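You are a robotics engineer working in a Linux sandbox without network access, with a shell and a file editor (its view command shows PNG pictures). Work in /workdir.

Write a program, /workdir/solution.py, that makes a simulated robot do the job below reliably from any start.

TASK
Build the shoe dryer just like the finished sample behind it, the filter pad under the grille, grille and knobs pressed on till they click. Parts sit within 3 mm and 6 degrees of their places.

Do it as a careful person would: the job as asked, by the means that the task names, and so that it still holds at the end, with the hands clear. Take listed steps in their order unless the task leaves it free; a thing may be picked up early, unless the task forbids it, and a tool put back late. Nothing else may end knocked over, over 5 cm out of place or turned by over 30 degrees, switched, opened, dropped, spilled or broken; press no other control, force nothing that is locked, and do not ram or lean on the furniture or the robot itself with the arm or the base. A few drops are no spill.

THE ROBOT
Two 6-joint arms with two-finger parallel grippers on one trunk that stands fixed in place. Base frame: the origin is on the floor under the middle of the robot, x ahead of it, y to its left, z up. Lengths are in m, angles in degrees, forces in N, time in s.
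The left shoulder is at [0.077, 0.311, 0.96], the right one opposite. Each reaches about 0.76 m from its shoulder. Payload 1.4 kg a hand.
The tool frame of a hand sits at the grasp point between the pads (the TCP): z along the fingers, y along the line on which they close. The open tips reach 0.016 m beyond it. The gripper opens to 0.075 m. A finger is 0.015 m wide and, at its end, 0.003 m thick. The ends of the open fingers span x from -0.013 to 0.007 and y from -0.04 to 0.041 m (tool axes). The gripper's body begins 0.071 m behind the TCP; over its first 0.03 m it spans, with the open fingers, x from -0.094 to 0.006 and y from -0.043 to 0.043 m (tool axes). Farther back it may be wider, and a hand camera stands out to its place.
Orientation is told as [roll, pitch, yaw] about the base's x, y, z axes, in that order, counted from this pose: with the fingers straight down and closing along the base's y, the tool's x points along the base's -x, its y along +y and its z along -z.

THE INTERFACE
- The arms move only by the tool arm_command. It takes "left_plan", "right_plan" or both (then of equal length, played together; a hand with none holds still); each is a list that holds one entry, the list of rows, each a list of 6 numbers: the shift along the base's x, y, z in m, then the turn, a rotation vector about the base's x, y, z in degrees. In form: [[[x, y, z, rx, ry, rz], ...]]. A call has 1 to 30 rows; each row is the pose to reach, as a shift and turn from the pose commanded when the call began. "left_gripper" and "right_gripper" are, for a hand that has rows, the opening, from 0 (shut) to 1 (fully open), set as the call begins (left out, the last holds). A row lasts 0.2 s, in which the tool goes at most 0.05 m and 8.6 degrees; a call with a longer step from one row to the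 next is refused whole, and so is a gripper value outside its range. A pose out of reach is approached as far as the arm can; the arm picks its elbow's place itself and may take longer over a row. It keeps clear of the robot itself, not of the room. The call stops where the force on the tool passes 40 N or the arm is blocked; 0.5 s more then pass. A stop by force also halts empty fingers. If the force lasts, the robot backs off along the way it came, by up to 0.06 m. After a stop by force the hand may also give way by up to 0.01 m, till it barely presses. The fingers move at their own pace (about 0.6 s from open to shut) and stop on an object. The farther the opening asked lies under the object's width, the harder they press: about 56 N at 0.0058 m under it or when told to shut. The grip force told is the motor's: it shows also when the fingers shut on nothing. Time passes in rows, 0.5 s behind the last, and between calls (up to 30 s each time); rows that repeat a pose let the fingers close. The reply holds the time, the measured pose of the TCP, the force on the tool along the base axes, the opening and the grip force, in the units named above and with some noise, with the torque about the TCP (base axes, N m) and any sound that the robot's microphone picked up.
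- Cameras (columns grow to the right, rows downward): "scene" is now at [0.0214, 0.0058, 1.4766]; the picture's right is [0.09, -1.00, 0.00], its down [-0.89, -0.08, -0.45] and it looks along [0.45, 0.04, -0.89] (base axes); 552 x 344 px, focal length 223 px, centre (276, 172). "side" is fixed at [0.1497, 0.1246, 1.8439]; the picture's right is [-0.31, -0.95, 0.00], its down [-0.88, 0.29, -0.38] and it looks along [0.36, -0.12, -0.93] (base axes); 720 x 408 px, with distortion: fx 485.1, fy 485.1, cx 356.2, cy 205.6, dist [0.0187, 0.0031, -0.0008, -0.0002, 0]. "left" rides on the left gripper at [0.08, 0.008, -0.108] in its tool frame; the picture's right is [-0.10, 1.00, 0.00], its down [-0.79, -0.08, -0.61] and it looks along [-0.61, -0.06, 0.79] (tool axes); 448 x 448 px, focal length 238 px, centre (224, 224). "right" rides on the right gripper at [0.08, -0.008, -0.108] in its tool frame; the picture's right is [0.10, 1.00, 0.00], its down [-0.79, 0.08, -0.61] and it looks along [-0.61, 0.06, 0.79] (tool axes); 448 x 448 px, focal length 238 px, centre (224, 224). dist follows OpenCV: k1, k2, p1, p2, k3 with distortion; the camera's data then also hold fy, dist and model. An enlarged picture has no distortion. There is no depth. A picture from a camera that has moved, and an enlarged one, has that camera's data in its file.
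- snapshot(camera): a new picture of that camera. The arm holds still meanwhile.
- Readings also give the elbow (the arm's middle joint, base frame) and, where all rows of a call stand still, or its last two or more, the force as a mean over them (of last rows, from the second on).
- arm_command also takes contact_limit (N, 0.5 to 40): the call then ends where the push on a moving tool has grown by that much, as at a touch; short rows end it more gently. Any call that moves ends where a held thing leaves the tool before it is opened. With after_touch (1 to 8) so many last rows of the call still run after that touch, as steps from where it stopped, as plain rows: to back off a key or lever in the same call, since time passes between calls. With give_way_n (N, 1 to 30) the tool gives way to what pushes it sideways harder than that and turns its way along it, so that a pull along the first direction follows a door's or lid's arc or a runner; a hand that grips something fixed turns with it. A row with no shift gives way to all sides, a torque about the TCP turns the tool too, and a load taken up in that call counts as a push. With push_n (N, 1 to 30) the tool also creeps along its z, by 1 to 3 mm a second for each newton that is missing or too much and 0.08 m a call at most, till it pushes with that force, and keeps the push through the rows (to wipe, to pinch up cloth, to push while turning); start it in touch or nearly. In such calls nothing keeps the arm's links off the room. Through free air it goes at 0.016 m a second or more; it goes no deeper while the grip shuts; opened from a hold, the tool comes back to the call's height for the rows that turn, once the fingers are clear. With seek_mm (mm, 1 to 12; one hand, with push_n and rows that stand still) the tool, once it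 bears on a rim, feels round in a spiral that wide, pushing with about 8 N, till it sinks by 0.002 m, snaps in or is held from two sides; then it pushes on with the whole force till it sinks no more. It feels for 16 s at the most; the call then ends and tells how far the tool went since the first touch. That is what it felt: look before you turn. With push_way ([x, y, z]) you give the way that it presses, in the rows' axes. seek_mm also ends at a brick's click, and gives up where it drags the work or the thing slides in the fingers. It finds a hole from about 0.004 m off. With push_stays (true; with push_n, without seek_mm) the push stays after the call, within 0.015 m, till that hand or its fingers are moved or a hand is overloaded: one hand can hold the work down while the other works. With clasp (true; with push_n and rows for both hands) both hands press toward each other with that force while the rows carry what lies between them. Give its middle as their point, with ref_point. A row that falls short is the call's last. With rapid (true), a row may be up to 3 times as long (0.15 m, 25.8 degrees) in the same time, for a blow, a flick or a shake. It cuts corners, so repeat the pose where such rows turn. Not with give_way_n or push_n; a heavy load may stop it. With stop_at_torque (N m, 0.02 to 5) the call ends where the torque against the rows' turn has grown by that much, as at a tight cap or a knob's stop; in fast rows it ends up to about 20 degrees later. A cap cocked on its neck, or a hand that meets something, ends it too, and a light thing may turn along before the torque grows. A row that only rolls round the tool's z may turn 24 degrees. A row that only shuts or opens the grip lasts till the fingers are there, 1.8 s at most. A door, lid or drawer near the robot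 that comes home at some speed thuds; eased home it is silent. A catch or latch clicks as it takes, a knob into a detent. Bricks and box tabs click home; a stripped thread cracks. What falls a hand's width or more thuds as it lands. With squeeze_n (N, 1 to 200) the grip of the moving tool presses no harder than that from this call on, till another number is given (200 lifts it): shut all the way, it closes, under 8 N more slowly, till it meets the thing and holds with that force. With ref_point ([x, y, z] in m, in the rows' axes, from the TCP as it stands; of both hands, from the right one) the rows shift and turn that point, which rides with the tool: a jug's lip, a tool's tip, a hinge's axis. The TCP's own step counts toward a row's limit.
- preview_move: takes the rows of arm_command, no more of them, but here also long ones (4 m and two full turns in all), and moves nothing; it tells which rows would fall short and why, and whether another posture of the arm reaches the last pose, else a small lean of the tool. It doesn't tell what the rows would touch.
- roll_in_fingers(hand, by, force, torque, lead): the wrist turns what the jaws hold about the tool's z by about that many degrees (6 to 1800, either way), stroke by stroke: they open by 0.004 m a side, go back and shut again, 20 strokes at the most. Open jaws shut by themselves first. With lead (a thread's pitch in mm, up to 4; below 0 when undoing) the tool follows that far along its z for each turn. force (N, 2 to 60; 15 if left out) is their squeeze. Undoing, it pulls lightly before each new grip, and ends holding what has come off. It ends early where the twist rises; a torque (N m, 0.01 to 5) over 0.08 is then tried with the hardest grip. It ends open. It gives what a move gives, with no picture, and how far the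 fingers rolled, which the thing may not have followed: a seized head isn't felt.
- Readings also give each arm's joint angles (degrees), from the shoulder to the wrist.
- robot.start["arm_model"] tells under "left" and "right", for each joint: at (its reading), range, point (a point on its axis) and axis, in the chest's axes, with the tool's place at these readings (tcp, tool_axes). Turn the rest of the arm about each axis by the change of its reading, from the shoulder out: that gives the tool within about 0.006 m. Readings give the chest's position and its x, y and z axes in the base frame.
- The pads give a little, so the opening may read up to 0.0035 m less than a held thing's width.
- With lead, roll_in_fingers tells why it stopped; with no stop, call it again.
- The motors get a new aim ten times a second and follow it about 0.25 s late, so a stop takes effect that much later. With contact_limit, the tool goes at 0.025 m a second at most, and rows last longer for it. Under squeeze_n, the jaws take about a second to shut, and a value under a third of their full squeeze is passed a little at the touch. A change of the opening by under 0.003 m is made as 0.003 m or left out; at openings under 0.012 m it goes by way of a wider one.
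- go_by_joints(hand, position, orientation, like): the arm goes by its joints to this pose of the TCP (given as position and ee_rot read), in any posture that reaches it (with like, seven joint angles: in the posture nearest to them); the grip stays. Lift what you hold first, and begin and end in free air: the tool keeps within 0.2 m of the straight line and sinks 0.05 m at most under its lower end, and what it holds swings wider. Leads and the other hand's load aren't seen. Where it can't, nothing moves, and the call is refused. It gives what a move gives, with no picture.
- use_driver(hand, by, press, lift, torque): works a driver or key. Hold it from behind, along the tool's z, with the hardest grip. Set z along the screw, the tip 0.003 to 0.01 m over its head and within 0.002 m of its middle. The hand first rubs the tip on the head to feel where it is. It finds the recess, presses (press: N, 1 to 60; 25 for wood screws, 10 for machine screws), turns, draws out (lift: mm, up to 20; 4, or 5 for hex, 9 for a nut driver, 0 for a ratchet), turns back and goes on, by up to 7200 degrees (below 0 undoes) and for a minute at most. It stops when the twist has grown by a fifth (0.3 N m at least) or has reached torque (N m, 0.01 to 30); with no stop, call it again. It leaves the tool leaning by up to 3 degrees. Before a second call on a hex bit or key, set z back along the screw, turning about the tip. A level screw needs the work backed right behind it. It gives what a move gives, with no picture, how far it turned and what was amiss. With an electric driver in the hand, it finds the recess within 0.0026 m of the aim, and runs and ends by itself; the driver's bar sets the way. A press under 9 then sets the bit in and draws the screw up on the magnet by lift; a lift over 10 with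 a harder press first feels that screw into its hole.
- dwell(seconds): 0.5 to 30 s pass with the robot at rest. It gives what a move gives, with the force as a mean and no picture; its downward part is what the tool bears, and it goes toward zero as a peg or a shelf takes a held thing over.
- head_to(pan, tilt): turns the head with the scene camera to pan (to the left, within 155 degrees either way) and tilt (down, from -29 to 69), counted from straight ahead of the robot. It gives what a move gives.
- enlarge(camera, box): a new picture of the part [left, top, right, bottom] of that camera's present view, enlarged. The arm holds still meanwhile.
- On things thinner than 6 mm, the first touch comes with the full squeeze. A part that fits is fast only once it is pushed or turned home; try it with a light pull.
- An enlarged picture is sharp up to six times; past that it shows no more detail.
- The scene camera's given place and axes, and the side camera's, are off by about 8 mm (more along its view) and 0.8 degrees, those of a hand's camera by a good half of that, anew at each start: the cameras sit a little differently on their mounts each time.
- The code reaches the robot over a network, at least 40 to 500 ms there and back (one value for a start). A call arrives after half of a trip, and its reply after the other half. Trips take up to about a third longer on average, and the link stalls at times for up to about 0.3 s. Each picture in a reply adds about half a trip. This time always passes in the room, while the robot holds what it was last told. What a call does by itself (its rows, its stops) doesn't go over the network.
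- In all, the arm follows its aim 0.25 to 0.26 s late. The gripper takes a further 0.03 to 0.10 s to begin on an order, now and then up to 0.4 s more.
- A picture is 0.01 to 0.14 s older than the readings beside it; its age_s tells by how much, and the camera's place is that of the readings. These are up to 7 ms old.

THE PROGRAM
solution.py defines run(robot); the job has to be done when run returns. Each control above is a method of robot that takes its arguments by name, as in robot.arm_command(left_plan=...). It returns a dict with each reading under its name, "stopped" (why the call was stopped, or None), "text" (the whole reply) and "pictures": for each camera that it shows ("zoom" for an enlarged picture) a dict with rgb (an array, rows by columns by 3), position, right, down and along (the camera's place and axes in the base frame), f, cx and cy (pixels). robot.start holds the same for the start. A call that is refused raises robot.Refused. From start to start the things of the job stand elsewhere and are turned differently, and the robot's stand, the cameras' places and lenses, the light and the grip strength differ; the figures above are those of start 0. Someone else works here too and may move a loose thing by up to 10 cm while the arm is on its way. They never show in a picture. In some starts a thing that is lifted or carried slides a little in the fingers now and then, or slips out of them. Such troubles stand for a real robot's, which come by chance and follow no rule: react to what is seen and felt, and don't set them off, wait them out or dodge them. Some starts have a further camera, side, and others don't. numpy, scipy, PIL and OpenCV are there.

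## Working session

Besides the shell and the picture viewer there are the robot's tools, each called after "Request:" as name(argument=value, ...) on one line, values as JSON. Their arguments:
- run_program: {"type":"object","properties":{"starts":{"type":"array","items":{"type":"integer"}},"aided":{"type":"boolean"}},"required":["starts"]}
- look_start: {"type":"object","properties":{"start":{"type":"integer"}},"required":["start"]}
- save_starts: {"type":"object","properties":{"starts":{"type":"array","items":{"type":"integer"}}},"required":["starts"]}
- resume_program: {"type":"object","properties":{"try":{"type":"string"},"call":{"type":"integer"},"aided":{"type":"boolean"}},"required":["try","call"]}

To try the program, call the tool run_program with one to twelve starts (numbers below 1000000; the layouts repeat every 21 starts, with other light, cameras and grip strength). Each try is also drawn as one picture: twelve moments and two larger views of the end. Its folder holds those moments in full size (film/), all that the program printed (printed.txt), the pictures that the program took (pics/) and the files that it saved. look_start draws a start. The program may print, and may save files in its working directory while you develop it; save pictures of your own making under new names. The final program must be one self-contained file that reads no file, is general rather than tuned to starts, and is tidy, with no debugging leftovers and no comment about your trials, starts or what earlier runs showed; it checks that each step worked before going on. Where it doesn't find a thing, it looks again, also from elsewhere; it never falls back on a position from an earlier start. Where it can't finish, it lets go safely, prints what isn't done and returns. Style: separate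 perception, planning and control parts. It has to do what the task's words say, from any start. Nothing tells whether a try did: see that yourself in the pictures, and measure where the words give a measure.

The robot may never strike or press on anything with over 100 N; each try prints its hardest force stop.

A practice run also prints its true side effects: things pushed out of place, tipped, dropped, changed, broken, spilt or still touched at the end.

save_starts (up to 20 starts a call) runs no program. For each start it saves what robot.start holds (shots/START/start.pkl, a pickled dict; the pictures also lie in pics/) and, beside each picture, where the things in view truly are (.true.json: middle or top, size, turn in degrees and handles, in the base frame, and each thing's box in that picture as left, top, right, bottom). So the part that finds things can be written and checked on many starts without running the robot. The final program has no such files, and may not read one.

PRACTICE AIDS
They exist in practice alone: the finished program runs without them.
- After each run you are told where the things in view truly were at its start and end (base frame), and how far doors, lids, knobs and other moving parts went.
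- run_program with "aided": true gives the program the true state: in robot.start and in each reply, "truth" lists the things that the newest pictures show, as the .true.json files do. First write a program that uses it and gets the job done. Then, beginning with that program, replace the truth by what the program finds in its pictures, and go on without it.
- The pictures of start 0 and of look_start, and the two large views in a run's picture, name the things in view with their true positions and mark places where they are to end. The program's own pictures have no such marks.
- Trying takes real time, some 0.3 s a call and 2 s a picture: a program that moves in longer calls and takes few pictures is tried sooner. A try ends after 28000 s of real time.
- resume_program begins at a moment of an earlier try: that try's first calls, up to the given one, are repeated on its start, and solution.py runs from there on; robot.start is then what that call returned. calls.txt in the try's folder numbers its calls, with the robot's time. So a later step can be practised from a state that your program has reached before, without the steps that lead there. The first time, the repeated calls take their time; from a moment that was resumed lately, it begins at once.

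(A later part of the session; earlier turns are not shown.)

```bash
cd /workdir && cat src/d_finding.py
```

```text
# ======================================================================================================
# Perception: finding things
# ======================================================================================================


def middle_of(shape, T):
    return T[:3, :3] @ shape.middle + T[:3, 3]


def edge_layers(view):
    """Eight maps of how clear an edge of each direction is, smeared so that a near miss still counts."""
    dx, dy = cv2.Sobel(view.image, -1, 1, 0) / 8, cv2.Sobel(view.image, -1, 0, 1) / 8
    xx, xy, yy = (dx * dx).sum(2), (dx * dy).sum(2), (dy * dy).sum(2)
    size = np.sqrt(xx + yy) * 14 / np.sqrt(norm(view.image) + 60)
    clear, angle = size / (size + 10), 0.5 * np.arctan2(2 * xy, xx - yy)
    layers = [grown(clear * np.cos(angle - k * np.pi / 8) ** 8, 1) for k in range(8)]
    return [np.where(view.shown, cv2.GaussianBlur(layer, (0, 0), 0.9), 0.25) for layer in layers]


def scan(kind, poses, view, reach, others=(), level=True, best=3):
    """Slides each pose by up to `reach` across the view and returns the likeliest results.

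    With `level` the poses keep their height, else their distance from the camera.
    """
    shape, eye = kind.shape, view.T[:3, 3]
    middles = np.array([middle_of(shape, T) for T in poses])
    middle = middles.mean(0)
    distance, pixel = norm(middle - eye), np.clip(shape.radius / 32, 0.7 * MM, 2 * MM)
    radius = shape.radius * distance / max(distance - shape.radius, distance / 2) + 6 * pixel
    radius += norm(np.cross(middles - middle, unit(middle - eye))).max()
    window = view.facing(middle, radius + reach, int(2 * (radius + reach) / pixel))
    span = int(reach / pixel) + 1
    colour = np.where(window.shown, likeness(window, kind.colour), 0.4)
    layers = np.pad(np.array(edge_layers(window) + [colour], np.float32), ((0, 0), (span, span), (span, span)), "edge")
    slid = np.lib.stride_tricks.sliding_window_view(layers, (2 * span + 1,) * 2, axis=(1, 2))

    def mean(layer, pixels):
        x, y = np.clip(pixels.round().astype(int), 0, window.size - 1).T
        return slid[layer, y, x].mean(0) if len(x) else 0

    results = []
    for T, here in zip(poses, middles):
        seen = edge_points(shape, T, window, others, gap=4, most=150)
        if len(seen.points) < 8:
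            continue
        rim, outward = seen.pixels[seen.outline], seen.normals[seen.outline]
        direction = np.round(np.arctan2(seen.normals[:, 1], seen.normals[:, 0]) * 8 / np.pi).astype(int) % 8
        score = mean(direction, seen.pixels) + 0.5 * mean(8, rim - 3 * outward) - 0.35 * mean(8, rim + 3 * outward)
        y, x = np.unravel_index(score.argmax(), score.shape)
        pixels = window.pixels(here[None]) + [x - span, y - span]
        there = window.on_level(pixels, here[2]) if level else eye + unit(window.rays(pixels)) * norm(here - eye)
        results.append((score.max(), shift(*there[0] - here) @ T))
    return [T for _, T in sorted(results, key=lambda result: -result[0])[:best]]


def bare_pixels(shape, T, view, others):
    """Masks of a shape's silhouette, and of what the other things leave visible of it."""
    own = silhouette(view, [(shape, T)])
    nearer = [(s, X) for s, X in others if hidden(apply(inv(X) @ T, shape.skin), (inv(X) @ view.T)[:3, 3], s).any()]
    bare = own & view.shown & ~grown(silhouette(view, [thing for thing in nearer if thing[0] is not BASE]), 1)
    for _, X in (thing for thing in nearer if thing[0] is BASE):
        above = apply(inv(X) @ T, shape.points)
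        if abs(above[:, :2].mean(0) / BASE.high[:2]).max() < 1:
            above[:, 2] = np.maximum(above[:, 2], -0.003)
            bare &= cv2.fillConvexPoly(np.zeros_like(own), cv2.convexHull(view.pixels(above, X).astype(np.int32)), 1)
        else:
            bare &= ~silhouette(view, [(BASE, X)])
    return own, bare


def window_on(shape, T, view):
    return view.facing(middle_of(shape, T), 1.25 * shape.radius + 5 * MM, 128)


def visible_share(shape, T, view, others):
    own, bare = bare_pixels(shape, T, window_on(shape, T, view), others)
    return bare.sum() / max(own.sum(), 1)


def colour_agreement(kind, T, view, others=()):
    """From 0 to 1: the part's colour should fill its silhouette and end at its outline."""
    window = window_on(kind.shape, T, view)
    own, bare = bare_pixels(kind.shape, T, window, others)
    inside, ring = (grown(own, -2) & bare) > 0, grown(own, 6) & ~grown(own, 2)
    around = (ring & window.shown & ~grown(silhouette(window, others), 1)) > 0
    colour = likeness(window, kind.colour)
    if inside.sum() <= 0.12 * own.sum():
        return 0.0
    return float(colour[inside].mean() * (1 - colour[around].sum() / max(around.sum(), ring.sum() / 2, 1)))


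@dataclass
class Finding:
    kind: Kind
    T: np.ndarray
    score: float = 0.0
    fit: Fit = None


def own_axes(T, sigma):
    """Covariance in the frame T of errors whose standard deviations are given along the outer frame's axes."""
    turn = np.kron(np.eye(2), T[:3, :3])
    return turn.T @ np.diag(sigma ** 2) @ turn


def reaches_for(view, T, slack):
    """How far to look for edges, round by round, when they may be off by the length `slack`."""
    pixels = slack * view.f / norm(T[:3, 3] - view.T[:3, 3])
    return [r for r in (20, 14, 9, 6) if r < pixels] + [4, 3, 2, 1.5]


def locate(kind, poses, view, reach, sigma, others=(), level=True, best=3):
    """The pose that the view bears out best, starting from rough poses; sigma is along the world's axes."""
    found = Finding(kind, poses[0])
    starts = scan(kind, poses, view, reach, others, level, best)
    if kind is SHOE and level and len(poses) > 1:
        starts += [T @ SHOE_REVERSED for T in starts[:1] if SHOE.is_upright(T)]
    for T in [*starts, poses[0]]:
        reaches = reaches_for(view, T, max(4 * MM, kind.shape.radius / 12))
        fit = fit_shape(kind.shape, T, own_axes(T, sigma), [view], others, kind.colour, reaches=reaches)
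        score = (fit.quality + colour_agreement(kind, fit.T, view, others)) / 2
        if score > found.score:
            found = Finding(kind, fit.T, score, fit)
    return found


def resting_poses(kind, rest, pixel, level, view):
    """A part lying in one way on a level top, seen at a pixel, in all its directions."""
    height = level + middle_of(kind.shape, rest)[2]
    x, y, _ = view.on_level([pixel], height)[0]
    same = np.sum((rest @ kind.twins @ inv(rest))[:, 2, 2] > 0.99)
    return shift(x, y, level) @ rot(2, np.arange(0, 360 / same - 1, 15) * DEG) @ rest


def seeds(view, colour, free, scale, most):
    """The middles of the patches of a colour within the mask `free`, which the caller may shrink meanwhile.

    Patches that stand alone come before those that belong to a wide area of the colour.
    """
    taken, alone = np.zeros_like(free), 1 - 0.6 * cv2.blur(likeness(view, colour), (9 * scale,) * 2)
    for _ in range(most):
        density = cv2.blur(likeness(view, colour) * (free & ~taken), (scale, scale))
        _, peak, _, pixel = cv2.minMaxLoc(cv2.blur(density, (scale, scale)) * alone)
        if peak < 0.22:
            return
        cv2.circle(taken, pixel, int(1.3 * scale), 1, -1)
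        yield pixel


def level_mask(view, T, w, d, z, x=0, y=0):
    """Mask of a level rectangle, given in mm in the frame T."""
    corners = apply(T, rect(w, d, z, x, y) * MM)
    outline = np.concatenate([np.linspace(a, b, 20) for a, b in zip(corners, np.roll(corners, 1, axis=0))])
    outline = outline[apply(inv(view.T), outline)[:, 2] > 0.03]
    mask = np.zeros_like(view.shown)
    if len(outline):
        cv2.fillConvexPoly(mask, cv2.convexHull(view.pixels(outline).astype(np.int32)), 1)
    return mask & view.shown


def pixel_scale(view, length, level):
    return max(int(length * view.f / norm(view.on_level([view.size / 2], level)[0] - view.T[:3, 3])), 2)


LIKELY = 0.55   # the score from which a finding is taken for real
ON_A_TOP = spread([6, 6, 1], [0.5, 0.5, 10])
USUAL_HEIGHT = 0.78   # of the base's top on a work bench; the search starts there


def find_base(view, others):
    """The empty base: a white box with six dark openings, with its front toward the robot."""
    best = Finding(DRYER_BASE, None)
    free = level_mask(view, np.eye(4), 2000, 2000, USUAL_HEIGHT / MM) & ~silhouette(view, others)
    for pixel in seeds(view, "white", free, pixel_scale(view, 0.07, USUAL_HEIGHT), 40):
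        for level in USUAL_HEIGHT + np.array([0, -0.07, 0.07]):
            x, y, _ = view.on_level([pixel], level)[0]
            if np.hypot(x, y) < 0.95 and best.score < 0.7:
                poses = shift(x, y, level) @ rot(2, np.arctan2(y, x) + np.arange(-138, -40, 8) * DEG)
                finding = locate(DRYER_BASE, poses, view, 0.1, spread(40, [1.5, 1.5, 6]), others, best=2)
                best = max(best, finding, key=lambda f: f.score)
    return best


def find_sample(view, base, others):
    """The sample's base, on a plinth behind the empty one. Its front may lie in shade, so its edges count most."""
    best = Finding(SAMPLE_BASE, None)
    free = level_mask(view, base, 900, 450, 50, y=350) & ~silhouette(view, [*others, (BASE, base)])
    for pixel in seeds(view, "white", free, pixel_scale(view, 0.04, base[2, 3]), 12):
        for level in base[2, 3] + np.arange(0.02, 0.11, 0.02) if best.score < 0.75 else ():
            poses = pose(base[:3, :3], view.on_level([pixel], level)[0]) @ rot(2, np.array([0, -5, 5]) * DEG)
            finding = locate(SAMPLE_BASE, poses, view, 0.12, spread(20, [0.3, 0.3, 4]), others, best=1)
            finding.score = (finding.score + finding.fit.quality) / 2 if finding.fit else 0
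            best = max(best, finding, key=lambda f: f.score)
    return best


def read_sample(view, sample, others):
    """The seats that the sample shows filled, in the order to fill them: low and front before high and back."""

    def seat(kind, spot, height, under=None, turn=0):
        return Seat(kind, shift(*np.r_[spot, height] * MM) @ rot(2, turn * DEG), under)

    def likelihood(seats):
        total = 0
        for one in seats:
            around = [*others, (BASE, sample)] + [(s.kind.shape, sample @ s.place) for s in seats if s is not one]
            total += locate(one.kind, [sample @ one.place], view, 2 * MM, spread(1.5, 0.5), around, best=1).score
        return total

    def columns(spot):
        for duct in DUCTS:
            below, height = seat(duct, spot, -SOCKET_DEPTH), duct.shape.high[2] / MM - SOCKET_DEPTH - SPIGOT
            for nozzle, turn in ((MITTEN, 0), (SHOE, 0), (SHOE, 180)):
                yield [below, seat(nozzle, spot, height, below, turn)]

    pad = seat(PAD, WELL, -SOCKET_DEPTH)
    knobs = max(([seat(kind, pin, 1) for kind, pin in zip(order, PINS)]
                 for order in itertools.permutations((HEAT_KNOB, TIMER_KNOB))), key=likelihood)
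    uprights = [max(columns(spot), key=likelihood) for spot in DUCT_SOCKETS]
    seats = [pad, seat(GRILLE, WELL, 0, pad), *knobs, seat(CEDAR, SLOT, -SOCKET_DEPTH)]
    for duct in (SHORT_DUCT, LONG_DUCT):
        seats += [column[k] for k in (0, 1) for column in uprights if column[0].kind is duct]
    return seats


def part_at(kind, pixel, view, base, others, any_way):
    """The part that explains a pixel best: standing on the table or, with `any_way`, also fallen or on the base."""
    table, best = base[2, 3] - BASE_HEIGHT * MM, Finding(kind, None)
    levels = (table, base[2, 3]) if any_way and silhouette(view, [(BASE, base)])[pixel[::-1]] else (table,)
    for rest, level in itertools.product(kind.rests if any_way else kind.rests[:1], levels):
        poses = resting_poses(kind, rest, pixel, level, view)
        finding = locate(kind, poses, view, kind.shape.radius * 0.8 + 5 * MM, ON_A_TOP, others)
        over_base = is_over(base, middle_of(kind.shape, finding.T))
        too_far = min(norm(finding.T[:2, 3] - shoulder_of(side)[:2, 3]) for side in SIDES.values()) > 0.85
        finding.score -= 0.08 * (rest is not kind.rests[0]) + 0.1 * over_base
        finding.score -= too_far or over_base == (level == table)
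        if finding.score > best.score and grown(silhouette(view, [(kind.shape, finding.T)]), 3)[pixel[::-1]]:
            best = finding
        if best.score > 0.85:
            break
    return best


def shared_out(options, view):
    """The best choice of findings, at most one from each row and column, of which none hides another."""
    while True:
        pairs = linear_sum_assignment([[min(LIKELY - f.score, 0) for f in row] for row in options])
        chosen = [options[i][j] for i, j in zip(*pairs) if options[i][j].score > LIKELY]
        rivals = [(f, g) for f, g in itertools.permutations(chosen, 2)
                  if visible_share(f.kind.shape, f.T, view, [(g.kind.shape, g.T)]) < 0.2]
        if not rivals:
            return chosen
        min(rivals[0], key=lambda f: f.score).score = 0


def find_parts(view, wanted, free, base, known, any_way):
    """Finds parts of the wanted kinds where the mask `free` allows. `known` holds (shape, pose) pairs."""
    found, free, scale = [], free.copy(), pixel_scale(view, 0.014, base[2, 3] - BASE_HEIGHT * MM)
    for colour in COLOURS:
        kinds, options, chosen = [kind for kind in wanted if kind.colour == colour], [], []
        for pixel in seeds(view, colour, free, scale, 3 * len(kinds) + 10 if kinds else 0):
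            others = known + [(f.kind.shape, f.T) for f in found + chosen]
            findings = {kind: part_at(kind, pixel, view, base, others, any_way) for kind in set(kinds)}
            best = max(findings.values(), key=lambda f: f.score)
            if best.score > LIKELY:
                free &= ~grown(silhouette(view, [(best.kind.shape, best.T)]), 2)
                options.append([findings[kind] for kind in kinds])
                chosen = shared_out(options, view)
            if sum(f.score > 0.78 for f in chosen) == len(kinds):
                break
        found += chosen
    return found


def changes(before, view):
    """Mask of where a view differs from an earlier one that was taken in the same direction."""
    onto = np.c_[np.eye(2), view.centre - before.centre]
    image = cv2.warpAffine(before.image, onto, view.size, dst=view.image.copy(), borderMode=cv2.BORDER_TRANSPARENT)
    return (norm(view.image - image) > 35).astype(np.uint8)


def largest_patch(view, colour, free):
    """The middle of the largest patch of a colour within the mask `free`; None if there are only specks."""
    mask = grown(grown((likeness(view, colour) > 0.4).astype(np.uint8) & free, -1), 3)
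    _, _, stats, middles = cv2.connectedComponentsWithStats(mask)
    areas = stats[1:, cv2.CC_STAT_AREA]
    return middles[1 + areas.argmax()] if areas.max(initial=0) > 150 else None


def right_way_up(kind, T, views, others):
    """T, or T turned over if the light and dark spots on the part's faces speak for that."""
    def brightness(view, spots, T):
        return np.log(lookup(view.image, view.pixels(spots * MM, T)[None]).sum(-1) + 15).mean()

    def evidence(view, T):
        return sum(brightness(view, light, T) - brightness(view, dark, T) + head_start
                   for side, light, dark, head_start in kind.faces
                   if side * unit((inv(T) @ view.T)[:3, 3] - kind.shape.middle)[2] > 0.3)

    findings = [(view, locate(kind, [T], view, 0.005, spread(2, 0.7), others, best=1)) for view in views]
    doubt = sum(f.score ** 2 * (evidence(view, f.T @ kind.flip) - evidence(view, f.T)) for view, f in findings)
    return T @ kind.flip if doubt > 0 else T


def stuck_poses(kind, T):
    """Ways in which a part may have stuck on its way into the seated pose T."""
    tilts = [np.eye(4)] + [rot(axis, angle * DEG) for axis in (0, 1) for angle in (-20, -10, 10, 20)]
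    return [shift(z=share * kind.entry) @ T @ tilt for share in (0.3, 0.65, 1) for tilt in tilts]


def clashes(shape, T, others):
    points = np.vstack([shape.points, shape.ends.mean(1)])
    return any(other.encloses(apply(inv(X) @ T, points), 0.004).any() for other, X in others)


def identify(kind, hunches, above, near, base, others):
    """However a part lies near the first hunch: what the view from above suggests is tested in the near view."""
    shape, table = kind.shape, base[2, 3] - BASE_HEIGHT * MM
    pixel, reach = above.pixels(middle_of(shape, hunches[0])[None])[0], 0.8 * shape.radius + 5 * MM

    def tested(T, sigma, levels, handicap):
        ray = middle_of(shape, T) - above.T[:3, 3]
        poses = [shift(*ray * (level - shape.lowest(T)) / ray[2]) @ T for level in levels]
        T = locate(kind, poses, near, 0.008, sigma, others, level=len(levels) == 1, best=1).T
        T = fit_shape(shape, T, own_axes(T, sigma), [near, above], others, kind.colour, reaches=(6, 4, 3)).T
        findings = [locate(kind, [T], view, 0.003, spread(1.5, 0.7), others, best=1) for view in (near, above)]
        low, high = sorted(finding.score for finding in findings)
        handicap += 0.25 * clashes(shape, findings[0].T, [(TABLE, base), *others])
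        return Finding(kind, findings[0].T, 0.4 * low + 0.6 * high - handicap)

    starts = [hunches[0], *scan(kind, hunches, above, 0.012, others)]
    found = [tested(T, spread(3, 4), [shape.lowest(T)], 0.04) for T in starts]
    for level, rest in itertools.product((table, base[2, 3]), kind.rests):
        poses = resting_poses(kind, rest, pixel, level, above)
        if level == table or is_over(base, middle_of(shape, poses[0]), 0.02):
            T = locate(kind, poses, above, reach, ON_A_TOP, others).T
            found.append(tested(T, ON_A_TOP, [level], 0.03 * (rest is not kind.rests[0])))
    if max(finding.score for finding in found) < 0.82:
        poses = np.concatenate([resting_poses(kind, lean, pixel, table + 0.02, above) for lean in kind.leans])
        for T in scan(kind, poses, above, reach, others, best=14):
            T = locate(kind, [T], above, 0.003, spread([12, 12, 20], 7), others, best=1).T
            found.append(tested(T, spread(5, 7), table + np.arange(0, 0.075, 0.007), 0.06))
    best = max(found, key=lambda finding: finding.score)
    return Finding(kind, right_way_up(kind, best.T, [near, above], others), best.score)


def best_fit(kind, guesses, covariance, views, others, slack):
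    """The best of the fits from each guess, as seen in the first view."""
    best = Finding(kind, guesses[0])
    for T in guesses:
        fit = fit_shape(kind.shape, T, covariance, views, others, kind.colour, reaches=reaches_for(views[0], T, slack))
        score = 0.7 * fit.quality + 0.3 * colour_agreement(kind, fit.T, views[0], others)
        best = max(best, Finding(kind, fit.T, score, fit), key=lambda f: f.score)
    return best


def find_held(kind, tool, hold, views, others, turns=(0,)):
    """A part in the fingers. It may have slid between them, or turned upright by one of `turns` (degrees)."""
    def doubt(slide, swing):
        lever = adjoint(inv(hold) @ shift(z=PINCH))
        return lever @ np.diag(spread([slide, 1, slide], [0.8, swing, 0.8 + 5 * askew]) ** 2) @ lever.T

    def merit(finding):
        """The farther a finding lies from the believed hold, the better it has to fit."""
        way = norm(apply(finding.T, kind.shape.corners) - apply(near.T, kind.shape.corners)).mean()
        swing = difference(near.T, finding.T)[3:] @ tool[:3, 1]
        return finding.score - 0.06 * (finding is not near) - min(way / 0.13, 0.12) - min(swing ** 2 / 0.27, 0.1)

    T, pinch, askew = tool @ hold, tool @ shift(z=PINCH), len(turns) > 1
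    best = near = best_fit(kind, [T], doubt(2, 2), views, others, 0.003)
    if near.score < 0.75 or askew:
        swung = [moved(pinch, np.r_[0, 0, 0, 0, 0, turn * DEG]) @ rot(1, swing * DEG) @ inv(pinch) @ T
                 for turn in turns for swing in range(-28, 29, 7)]
        starts = scan(kind, swung, views[0], 0.014, others, level=False, best=9)
        if not askew:
            starts = [shift(*-(inv(tool) @ X @ inv(T) @ pinch)[1, 3] * tool[:3, 1]) @ X for X in starts]
        wide = doubt(5, 6) + np.diag(spread(0, 3 * askew) ** 2)
        best = max([near] + [best_fit(kind, [X], wide, views, others, 0.004) for X in starts], key=merit)
    return best if best.score > 0.45 else None


def find_standing(kind, T, views, others):
    """A part that should be seated at T, but may have stuck on the way or tilted."""
    best = best_fit(kind, [T], spread(1.2, 1.5), views, others, 0.003)
    if best.score < 0.75:
        starts = scan(kind, stuck_poses(kind, T), views[0], 0.008, others)
        wide = best_fit(kind, starts or [T], spread(3, 5), views, others, 0.004)
        best = wide if wide.score > best.score + 0.1 else best
    return best if best.score > 0.45 else None
```

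```bash
cd /workdir && cat src/e_eyes.py src/b_scene.py
```

```text
# ======================================================================================================
# Perception: the cameras and what they tell about the scene
# ======================================================================================================


class Link:
    """The robot and its latest readings."""

    def __init__(self, robot):
        self.robot, self.reply = robot, robot.start

    def call(self, control, **arguments):
        self.reply = {**self.reply, **getattr(self.robot, control)(**arguments)}
        return self.reply

    def tool(self, hand):
        turn = Rotation.from_euler("xyz", self.reply[hand + "_ee_rot"], degrees=True).as_matrix()
        return pose(turn, self.reply[hand + "_position"]) @ TOOL_DOWN

    def joints(self, hand):
        return solve(SIDES[hand], self.tool(hand))

    def opening(self, hand):
        return self.reply[hand + "_grip_width"]


class Camera:
    """Gives views that are balanced on the white base. `correct` turns a told camera pose into the believed one."""

    def __init__(self, link, name, told, correct, colours=COLOURS):
        picture = link.robot.start["pictures"][name]
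        self.link, self.name, self.told, self.correct, self.colours = link, name, told, correct, colours
        self.f, self.centre = picture["f"], np.array([picture["cx"], picture["cy"]])
        self.size, self.gains = np.array(picture["rgb"].shape[1::-1]), np.ones(3, np.float32)

    def view(self, picture):
        rgb = np.clip(picture["rgb"] * self.gains, 0, 255).astype(np.uint8)
        centre = (picture["cx"] - 0.5, picture["cy"] - 0.5)
        return View(rgb, picture["f"], centre, self.correct(camera_pose(picture)), self.colours)

    def whole(self):
        return self.view(self.link.call("snapshot", camera=self.name)["pictures"][self.name])

    def part(self, corner, span):
        corner = np.clip(corner, 0, self.size - span)
        box = [float(v) for v in np.r_[corner, np.minimum(corner + span, self.size)]]
        return self.view(self.link.call("enlarge", camera=self.name, box=box)["pictures"]["zoom"])

    def bounds(self, points):
        pixels = project(self.correct(self.told()), self.f, self.centre, points).clip(0, self.size)
        return (pixels.min(0) + pixels.max(0)) / 2, np.ptp(pixels, axis=0)

    def close(self, shape, T, margin):
        return self.around(apply(T, shape.skin), margin)

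    def around(self, points, margin):
        """An enlarged view of the points and a margin round them."""
        middle, extent = self.bounds((points[:, None] + margin * np.vstack([np.eye(3), -np.eye(3)])).reshape(-1, 3))
        span = max((extent / self.size).max(), 1 / 6) * self.size
        return self.whole() if span[0] > 0.9 * self.size[0] else self.part(middle - span / 2, span)

    def mosaic(self, points, zoom=3):
        """Enlarged views that cover the points, joined into one."""
        middle, extent = self.bounds(points)
        span = self.size / zoom
        counts = np.clip(np.ceil(extent / span - 0.05), 1, zoom).astype(int)
        first = np.round(np.clip(middle - counts * span / 2, 0, self.size - counts * span) * zoom) / zoom
        rows = [[self.part(first + span * [i, j], span) for i in range(counts[0])] for j in range(counts[1])]
        rgb = np.vstack([np.hstack([tile.rgb for tile in row]) for row in rows])
        return View(rgb, rows[0][0].f, rows[0][0].centre, rows[0][0].T)

    def balance(self, view, base, others):
        top = view.image[(level_mask(view, base, 240, 114, 0) & ~grown(silhouette(view, others), 3)) > 0]
        top = top[(top.max(1) < 247) & (top.min(1) > 110)]
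        if len(top) > 500:
            white = np.median(top, axis=0) / self.gains
            self.gains = (white.mean() / white).astype(np.float32)


class Eyes:
    """Keeps the scene up to date. The head camera's first view of the base fixes the world's frame."""

    def __init__(self, link):
        self.link, self.scene, self.first_view = link, None, None
        self.head_pose, self.head_error = camera_pose(link.robot.start["pictures"]["scene"]), np.eye(4)
        self.head = Camera(link, "scene", lambda: self.head_pose, lambda told: told @ self.head_error)
        self.models, self.cameras = {}, {}
        for hand in SIDES:
            self.add_arm(hand)

    def add_arm(self, hand):
        link = self.link
        lens = inv(link.tool(hand)) @ camera_pose(link.robot.start["pictures"][hand])
        model = self.models[hand] = ArmModel(SIDES[hand], lens, link.reply["head pan, tilt"][0] * DEG)
        self.cameras[hand] = Camera(link, hand, lambda: link.tool(hand) @ lens,
                                    lambda told: model.camera(solve(model.side, told @ inv(lens))), HAND_COLOURS)

    def arm_things(self, hand):
        model, q = self.models[hand], self.link.joints(hand)
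        return model.things(q, self.link.opening(hand)) + [(CAMERA_ARM, model.tool(q))]

    def robot_things(self):
        return [(TRUNK, np.eye(4))] + [thing for hand in SIDES for thing in self.arm_things(hand)]

    def own_fingers(self, hand, view):
        return hand_things(view.T @ inv(self.models[hand].mount), self.link.opening(hand))

    def aim_head(self, pan, tilt):
        self.link.call("head_to", pan=float(pan), tilt=float(np.clip(tilt, -29, 69)))
        self.head_pose = self.head.whole().T @ inv(self.head_error)

    def discover(self):
        """Finds the base and reads the sample. Tells whether both were seen."""
        view = self.head.whole()
        doubled = cv2.resize(view.rgb, None, fx=2, fy=2, interpolation=cv2.INTER_CUBIC)
        view = View(doubled, 2 * view.f, 2 * view.centre + 0.5, view.T)
        rough = find_base(view, self.robot_things())
        if rough.score < LIKELY:
            return False
        x, y, z = (rough.T @ shift(y=0.04))[:3, 3] - view.T[:3, 3]
        self.aim_head(np.arctan2(y, x) / DEG, np.arctan2(-z, np.hypot(x, y)) / DEG)
        others = self.robot_things()
        view = self.head.close(BASE, rough.T, 0.03)
        base = locate(DRYER_BASE, [rough.T], view, 0.03, spread(20, [1, 1, 3]), others)
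        if base.score < LIKELY:
            return False
        self.head.balance(view, base.T, others)
        level = moved(base.T, np.r_[0, 0, 0, turn_between(base.T[:3, 2], UP)])
        self.head_error = inv(self.head_pose) @ level @ inv(base.T) @ view.T
        sample = find_sample(self.head.mosaic(apply(level, cuboid(0.5, 0.25, 0, 0.1, y=0.3))), level, others)
        if sample.score < 0.5:
            return False
        seats = read_sample(self.head.close(FINISHED, sample.T, 0.005), sample.T, others)
        things = [(PLINTH, sample.T), (BASE, sample.T)] + [(seat.kind.shape, sample.T @ seat.place) for seat in seats]
        self.scene = Scene(level, things, seats)
        for model in self.models.values():
            model.face(np.arctan2(level[1, 1], level[0, 1]))
        return True

    def survey(self):
        """Checks the base and all known parts with the head camera, and looks for the parts that are missing."""
        scene, robot = self.scene, self.robot_things()
        view = self.head.mosaic(apply(scene.base, np.vstack([WORK_AREA, cuboid(0.8, 0.36, -0.05, 0.09)])))
        self.follow_base(view, robot)
        for part in list(scene.parts):
            others = robot + scene.things([part])
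            if visible_share(part.kind.shape, part.T, view, others) < 0.4:
                continue
            if part in scene.loose:
                finding = locate(part.kind, [part.T], view, 0.005, ON_A_TOP, others, best=1)
                if finding.score < 0.45:
                    scene.remove(part)
                elif norm(difference(part.T, finding.T)[:3]) > 0.002:
                    part.T, part.doubtful = finding.T, part.doubtful or finding.score < LIKELY
            elif colour_agreement(part.kind, part.T, view, others) < 0.1:
                scene.remove(part)
        self.find_seated(view, robot)
        changed = changes(self.first_view or view, view)
        self.search(view, robot, changed)
        self.search_changes(view, robot, changed)
        self.first_view = self.first_view or view

    def find_seated(self, view, robot):
        """Takes note of parts that turn out to be in their seats after a failed move."""
        scene = self.scene
        for seat in (seat for seat in scene.seats if scene.failed(seat.kind) and not seat.kind.clicks):
            kind, goal = seat.kind, scene.base @ seat.place
            near = [part for part in scene.loose if part.kind is kind and norm(part.T[:3, 3] - goal[:3, 3]) < 0.012]
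            others = robot + scene.things(near)
            if seat.ready and (near or kind in scene.missing()) and colour_agreement(kind, goal, view, others) > 0.4:
                finding = find_standing(kind, goal, [self.head.close(kind.shape, goal, 0.02)], others)
                if finding and finding.score > 0.65 and is_seated(kind, finding.T, goal):
                    seat.part = Part(kind, goal)
                    scene.parts = [part for part in scene.parts if part not in near] + [seat.part]

    def follow_base(self, view, robot):
        scene = self.scene
        others = robot + scene.things()[1:]
        base = locate(DRYER_BASE, [scene.base], view, 0.01, spread([5, 5, 0.1], [0.05, 0.05, 3]), others, best=1)
        if base.fit is None or base.fit.quality < 0.5:
            turned = scene.base @ rot(2, np.arange(-30, 31, 5) * DEG)
            wide = locate(DRYER_BASE, turned, view, 0.12, spread([9, 9, 0.1], [0.05, 0.05, 5]), robot)
            base = wide if wide.score > max(base.score + 0.1, LIKELY) else Finding(DRYER_BASE, scene.base)
        if norm(apply(base.T, BASE.points) - apply(scene.base, BASE.points)).max() > 0.002:
            for seat in scene.seats:
                if seat.part:
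                    seat.part.T = base.T @ inv(scene.base) @ seat.part.T
            scene.base = base.T

    def unexplained(self, view, robot, changed):
        """Mask of where the view shows the work area and nothing that is known to stand there."""
        scene = self.scene
        covered = silhouette(view, robot + scene.things()[1:] + scene.phantoms)
        covered |= silhouette(view, [(BASE, scene.base)]) & ~changed
        area = level_mask(view, scene.base, *np.ptp(WORK_AREA, axis=0)[:2] / MM + [60, 100], -BASE_HEIGHT, y=45)
        return area & ~grown(covered, 2)

    def search(self, view, robot, changed):
        scene, disturbed = self.scene, self.first_view is not None
        free = self.unexplained(view, robot, changed)
        for found in find_parts(view, scene.missing(), free, scene.base, robot + scene.things(), disturbed):
            scene.parts.append(Part(found.kind, found.T, doubtful=disturbed or found.score < 0.7))

    def search_changes(self, view, robot, changed):
        """Suspects a missing part where its colour has turned up since the first survey."""
        scene = self.scene
        for kind in scene.missing():
            pixel = largest_patch(view, kind.colour, self.unexplained(view, robot, changed) & changed)
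            if pixel is not None:
                x, y, _ = view.on_level([pixel], scene.level + 0.02)[0]
                scene.parts.append(Part(kind, shift(x, y, scene.level) @ kind.rests[0], doubtful=True))

    def surroundings(self, camera, point, kind):
        """An enlarged view of all that may belong to a part near a point."""
        return camera.around(point[None], 1.5 * kind.shape.radius + 0.02)

    def examine(self, hand, part, above):
        """Settles how a doubtful part lies, from the head's view `above` and the hand's present one."""
        scene, point = self.scene, middle_of(part.kind.shape, part.T)
        near = self.surroundings(self.cameras[hand], point, part.kind)
        goals = [scene.base @ seat.place for seat in scene.seats if seat.kind is part.kind and seat.ready]
        stuck = [T for goal in goals if is_near(goal, part.T, 0.03, np.inf) for T in stuck_poses(part.kind, goal)]
        finding = identify(part.kind, [part.T, *stuck], above, near, scene.base, scene.things([part]))
        if finding.score > 0.68:
            part.T, part.doubtful = finding.T, False
        else:
            scene.dismiss(part)

    def search_by_hand(self, hand):
        view = self.cameras[hand].whole()
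        self.search(view, self.own_fingers(hand, view), np.zeros_like(view.shown))

    def calibrate(self, hand):
        """Learns about an arm's errors from one view of the base, if the base is seen well. Returns the view."""
        model, scene, camera = self.models[hand], self.scene, self.cameras[hand]
        view = camera.whole()
        others = self.own_fingers(hand, view) + scene.things()[1:]
        unsure = np.sqrt(np.diag(model.doubt(model.joints_at(view.T), scene.base)))
        guesses = scene.base @ rot(2, np.array([0, -0.7, 0.7, -1.5, 1.5, -2.5, 2.5]) * unsure[5])
        reach, sigma = min(3 * norm(unsure[:3]), 0.08), 2 * unsure.reshape(2, 3).max(1).repeat(3)
        base = locate(DRYER_BASE, guesses, view, reach, sigma, others, level=False)
        if base.fit and base.fit.quality > 0.7 and base.fit.count > 60:
            model.learn(model.joints_at(view.T), scene.base, inv(view.T) @ base.T, base.fit.information)
            camera.balance(view, base.T, others)
        return view

    def find_fingertips(self, hand, views):
        """Learns where the fingers are from views in which they stand before different backgrounds."""
        model, tips = self.models[hand], fingertips(self.link.opening(hand))
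        views = [View(view.rgb, view.f, view.centre, model.mount) for view in views]
        fit = fit_shape(tips, np.eye(4), spread(4, 0.3), views, reaches=(9, 6, 4, 3, 2, 1.5))
        if fit.quality > 0.4:
            model.learn_tcp((inv(model.mount) @ fit.T)[:3, 3])

    def part_on_table(self, hand, part, reach):
        """Where a part stands, as that arm has to take it; None if it isn't seen there."""
        kind = part.kind
        view = self.cameras[hand].close(kind.shape, part.T, reach + 0.008)
        others = self.own_fingers(hand, view) + self.scene.things([part])
        turns = (0, -12, 12) if reach > 0.01 else (0,)
        guesses = [moved(part.T, np.r_[0, 0, 0, 0, 0, turn * DEG]) for turn in turns]
        height, tilt = (1.2, 0.6) if kind.is_upright(part.T) else (1.5, 2)
        sigma = spread([2.5, 2.5, height], [tilt, tilt, 4])
        finding = locate(kind, guesses[:1] if kind.is_round else guesses, view, reach, sigma, others, best=1)
        return finding.T if finding.score > LIKELY else None

    def hold_of(self, hand, kind, hold, turns=(0,)):
        """A held part's pose in the tool's frame, given what it's believed to be; None if it isn't seen."""
        model = self.models[hand]
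        tool = model.tool(self.link.joints(hand))
        view = self.cameras[hand].close(kind.shape, tool @ hold, 0.018)
        tool = view.T @ inv(model.mount)
        finding = find_held(kind, tool, hold, [view], self.own_fingers(hand, view), turns)
        return inv(tool) @ finding.T if finding else None

    def at_seat(self, hand, seat, hold=None, part=None, learn=False):
        """Measures a part near its seat with the hand's and the head's camera.

        It is either held (`hold`) or stands free (`part`). Returns its pose, the pose that it is to have and its
        hold, or None if it isn't seen.
        """
        model, scene, camera = self.models[hand], self.scene, self.cameras[hand]
        kind, goal, held = seat.kind, scene.base @ seat.place, part is None
        whole = camera.whole()
        q = model.joints_at(whole.T)
        T = model.tool(q) @ hold if held else part.T
        near, above = camera.close(kind.shape, T, 0.016), self.head.close(kind.shape, T, 0.04)
        things = scene.things([part])[1:]

        # Each camera's pose is corrected by where it sees the base.
        others, doubt = self.own_fingers(hand, whole) + things + [(kind.shape, T)], 2 * model.doubt(q, scene.base)
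        base = fit_shape(BASE, scene.base, doubt, [whole, near], others, reaches=(7, 5, 4, 3, 2, 1.5))
        if base.quality > 0.5:
            if learn:
                model.learn(q, scene.base, inv(whole.T) @ base.T, base.information)
            near.T = scene.base @ inv(base.T) @ near.T
        tool = near.T @ inv(model.mount)
        T = tool @ hold if held else T
        arm = self.own_fingers(hand, near) + self.arm_things(hand)[3:-1]
        others = arm + things + [(kind.shape, T)]
        base = fit_shape(BASE, scene.base, spread(0.5, 0.05), [above], others, reaches=(3, 2, 1.5))
        if base.quality > 0.5:
            above.T = scene.base @ inv(base.T) @ above.T

        # A duct has play in its socket, so a nozzle has to go where the duct is seen.
        views, others = [near, above], arm + things + [(BASE, scene.base)]
        if seat.under and seat.under.kind in DUCTS:
            duct = seat.under.part
            rest = [thing for thing in others if thing[1] is not duct.T] + [(kind.shape, T)]
            fit = fit_shape(duct.kind.shape, scene.base @ seat.under.place, spread([0.5, 0.5, 0.3], 0.7), views, rest,
                            duct.kind.colour, reaches=reaches_for(near, T, 0.002))
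            goal = fit.T @ inv(seat.under.place) @ seat.place if fit.quality > 0.4 else goal
        finding = find_held(kind, tool, hold, views, others) if held else find_standing(kind, T, views, others)
        return (finding.T, most_like(finding.T, goal @ kind.twins), inv(tool) @ finding.T) if finding else None


@dataclass(eq=False)
class Part:
    kind: Kind
    T: np.ndarray
    doubtful: bool = False   # it has to be looked at closely before it is planned with
    unseen: int = 0          # how often a hand's camera has failed to see it


@dataclass(eq=False)
class Seat:
    kind: Kind
    place: np.ndarray      # in the base's frame
    under: "Seat" = None   # the seat that has to be filled first
    part: Part = None

    @property
    def ready(self):
        return self.part is None and (self.under is None or self.under.part is not None)


def is_seated(kind, T, goal):
    """A part can't lie under its seat: where it seems to, it has been placed too far along the line of sight."""
    above = T[2, 3] - goal[2, 3]
    return above < 0.0027 and is_near(T, goal, 0.004 + min(max(-above, 0), 0.004), 6, kind.is_round)


def is_over(base, point, margin=0.0):
    return (abs(apply(inv(base), point[None])[0, :2]) < BASE.high[:2] + margin).all()


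TABLE = Shape(sharp=[cuboid(3000, 3000, -BASE_HEIGHT - 100, -BASE_HEIGHT)])
PLINTH = Shape(sharp=[cuboid(282, 156, -BASE_HEIGHT - 70, -BASE_HEIGHT)])
FINISHED = Shape(sharp=[cuboid(250, 124, -BASE_HEIGHT, 20), cuboid(230, 50, 20, 150, y=20)])
WORK_AREA = rect(1.16, 0.48, -BASE_HEIGHT * MM)   # in the base's frame


@dataclass
class Scene:
    """What is known of the table."""
    base: np.ndarray
    sample: list = field(default_factory=list)   # (shape, pose) pairs
    seats: list = field(default_factory=list)
    parts: list = field(default_factory=list)    # all that are not in a hand
    spots: list = field(default_factory=list)    # places on the table that are known to bear a part
    phantoms: list = field(default_factory=list)   # (shape, pose) of what was taken for a part and wasn't one
    failures: list = field(default_factory=list)   # of each failed move: the kind, and the tool's poses at both ends

    @property
    def level(self):
        return self.base[2, 3] - BASE_HEIGHT * MM

    @property
    def loose(self):
        return [part for part in self.parts if all(seat.part is not part for seat in self.seats)]

    @property
    def open_seats(self):
        return [seat for seat in self.seats if seat.part is None]

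    @property
    def work_points(self):
        x, y = np.mgrid[-0.5:0.51:0.025, -0.2:0.21:0.025].reshape(2, -1)
        return apply(self.base, np.c_[x, y, np.full(len(x), -0.04)])

    def failed(self, kind):
        return sum(other is kind for other, *_ in self.failures)

    def home(self, seat, T):
        """The pose of a part in its seat that is turned most like T."""
        return most_like(T, self.base @ seat.place @ seat.kind.twins)

    def sunk(self, part):
        """How far a part reaches into the base."""
        lowest = min(apply(part.T, part.kind.shape.points), key=lambda point: point[2])
        return max(self.base[2, 3] - lowest[2], 0) * is_over(self.base, lowest)

    def remove(self, part):
        self.parts.remove(part)
        for seat in self.seats:
            if seat.part is part:
                seat.part = None

    def dismiss(self, part):
        """Takes note that there is no such part."""
        self.remove(part)
        self.phantoms.append((part.kind.shape, part.T))

    def missing(self):
        """The kinds of the parts that are needed and whose whereabouts aren't known."""
        return list((Counter(seat.kind for seat in self.seats) - Counter(part.kind for part in self.parts)).elements())

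    def things(self, without=()):
        parts = [(part.kind.shape, part.T) for part in self.parts if part not in without]
        return [(BASE, self.base), *parts, *self.sample]
```

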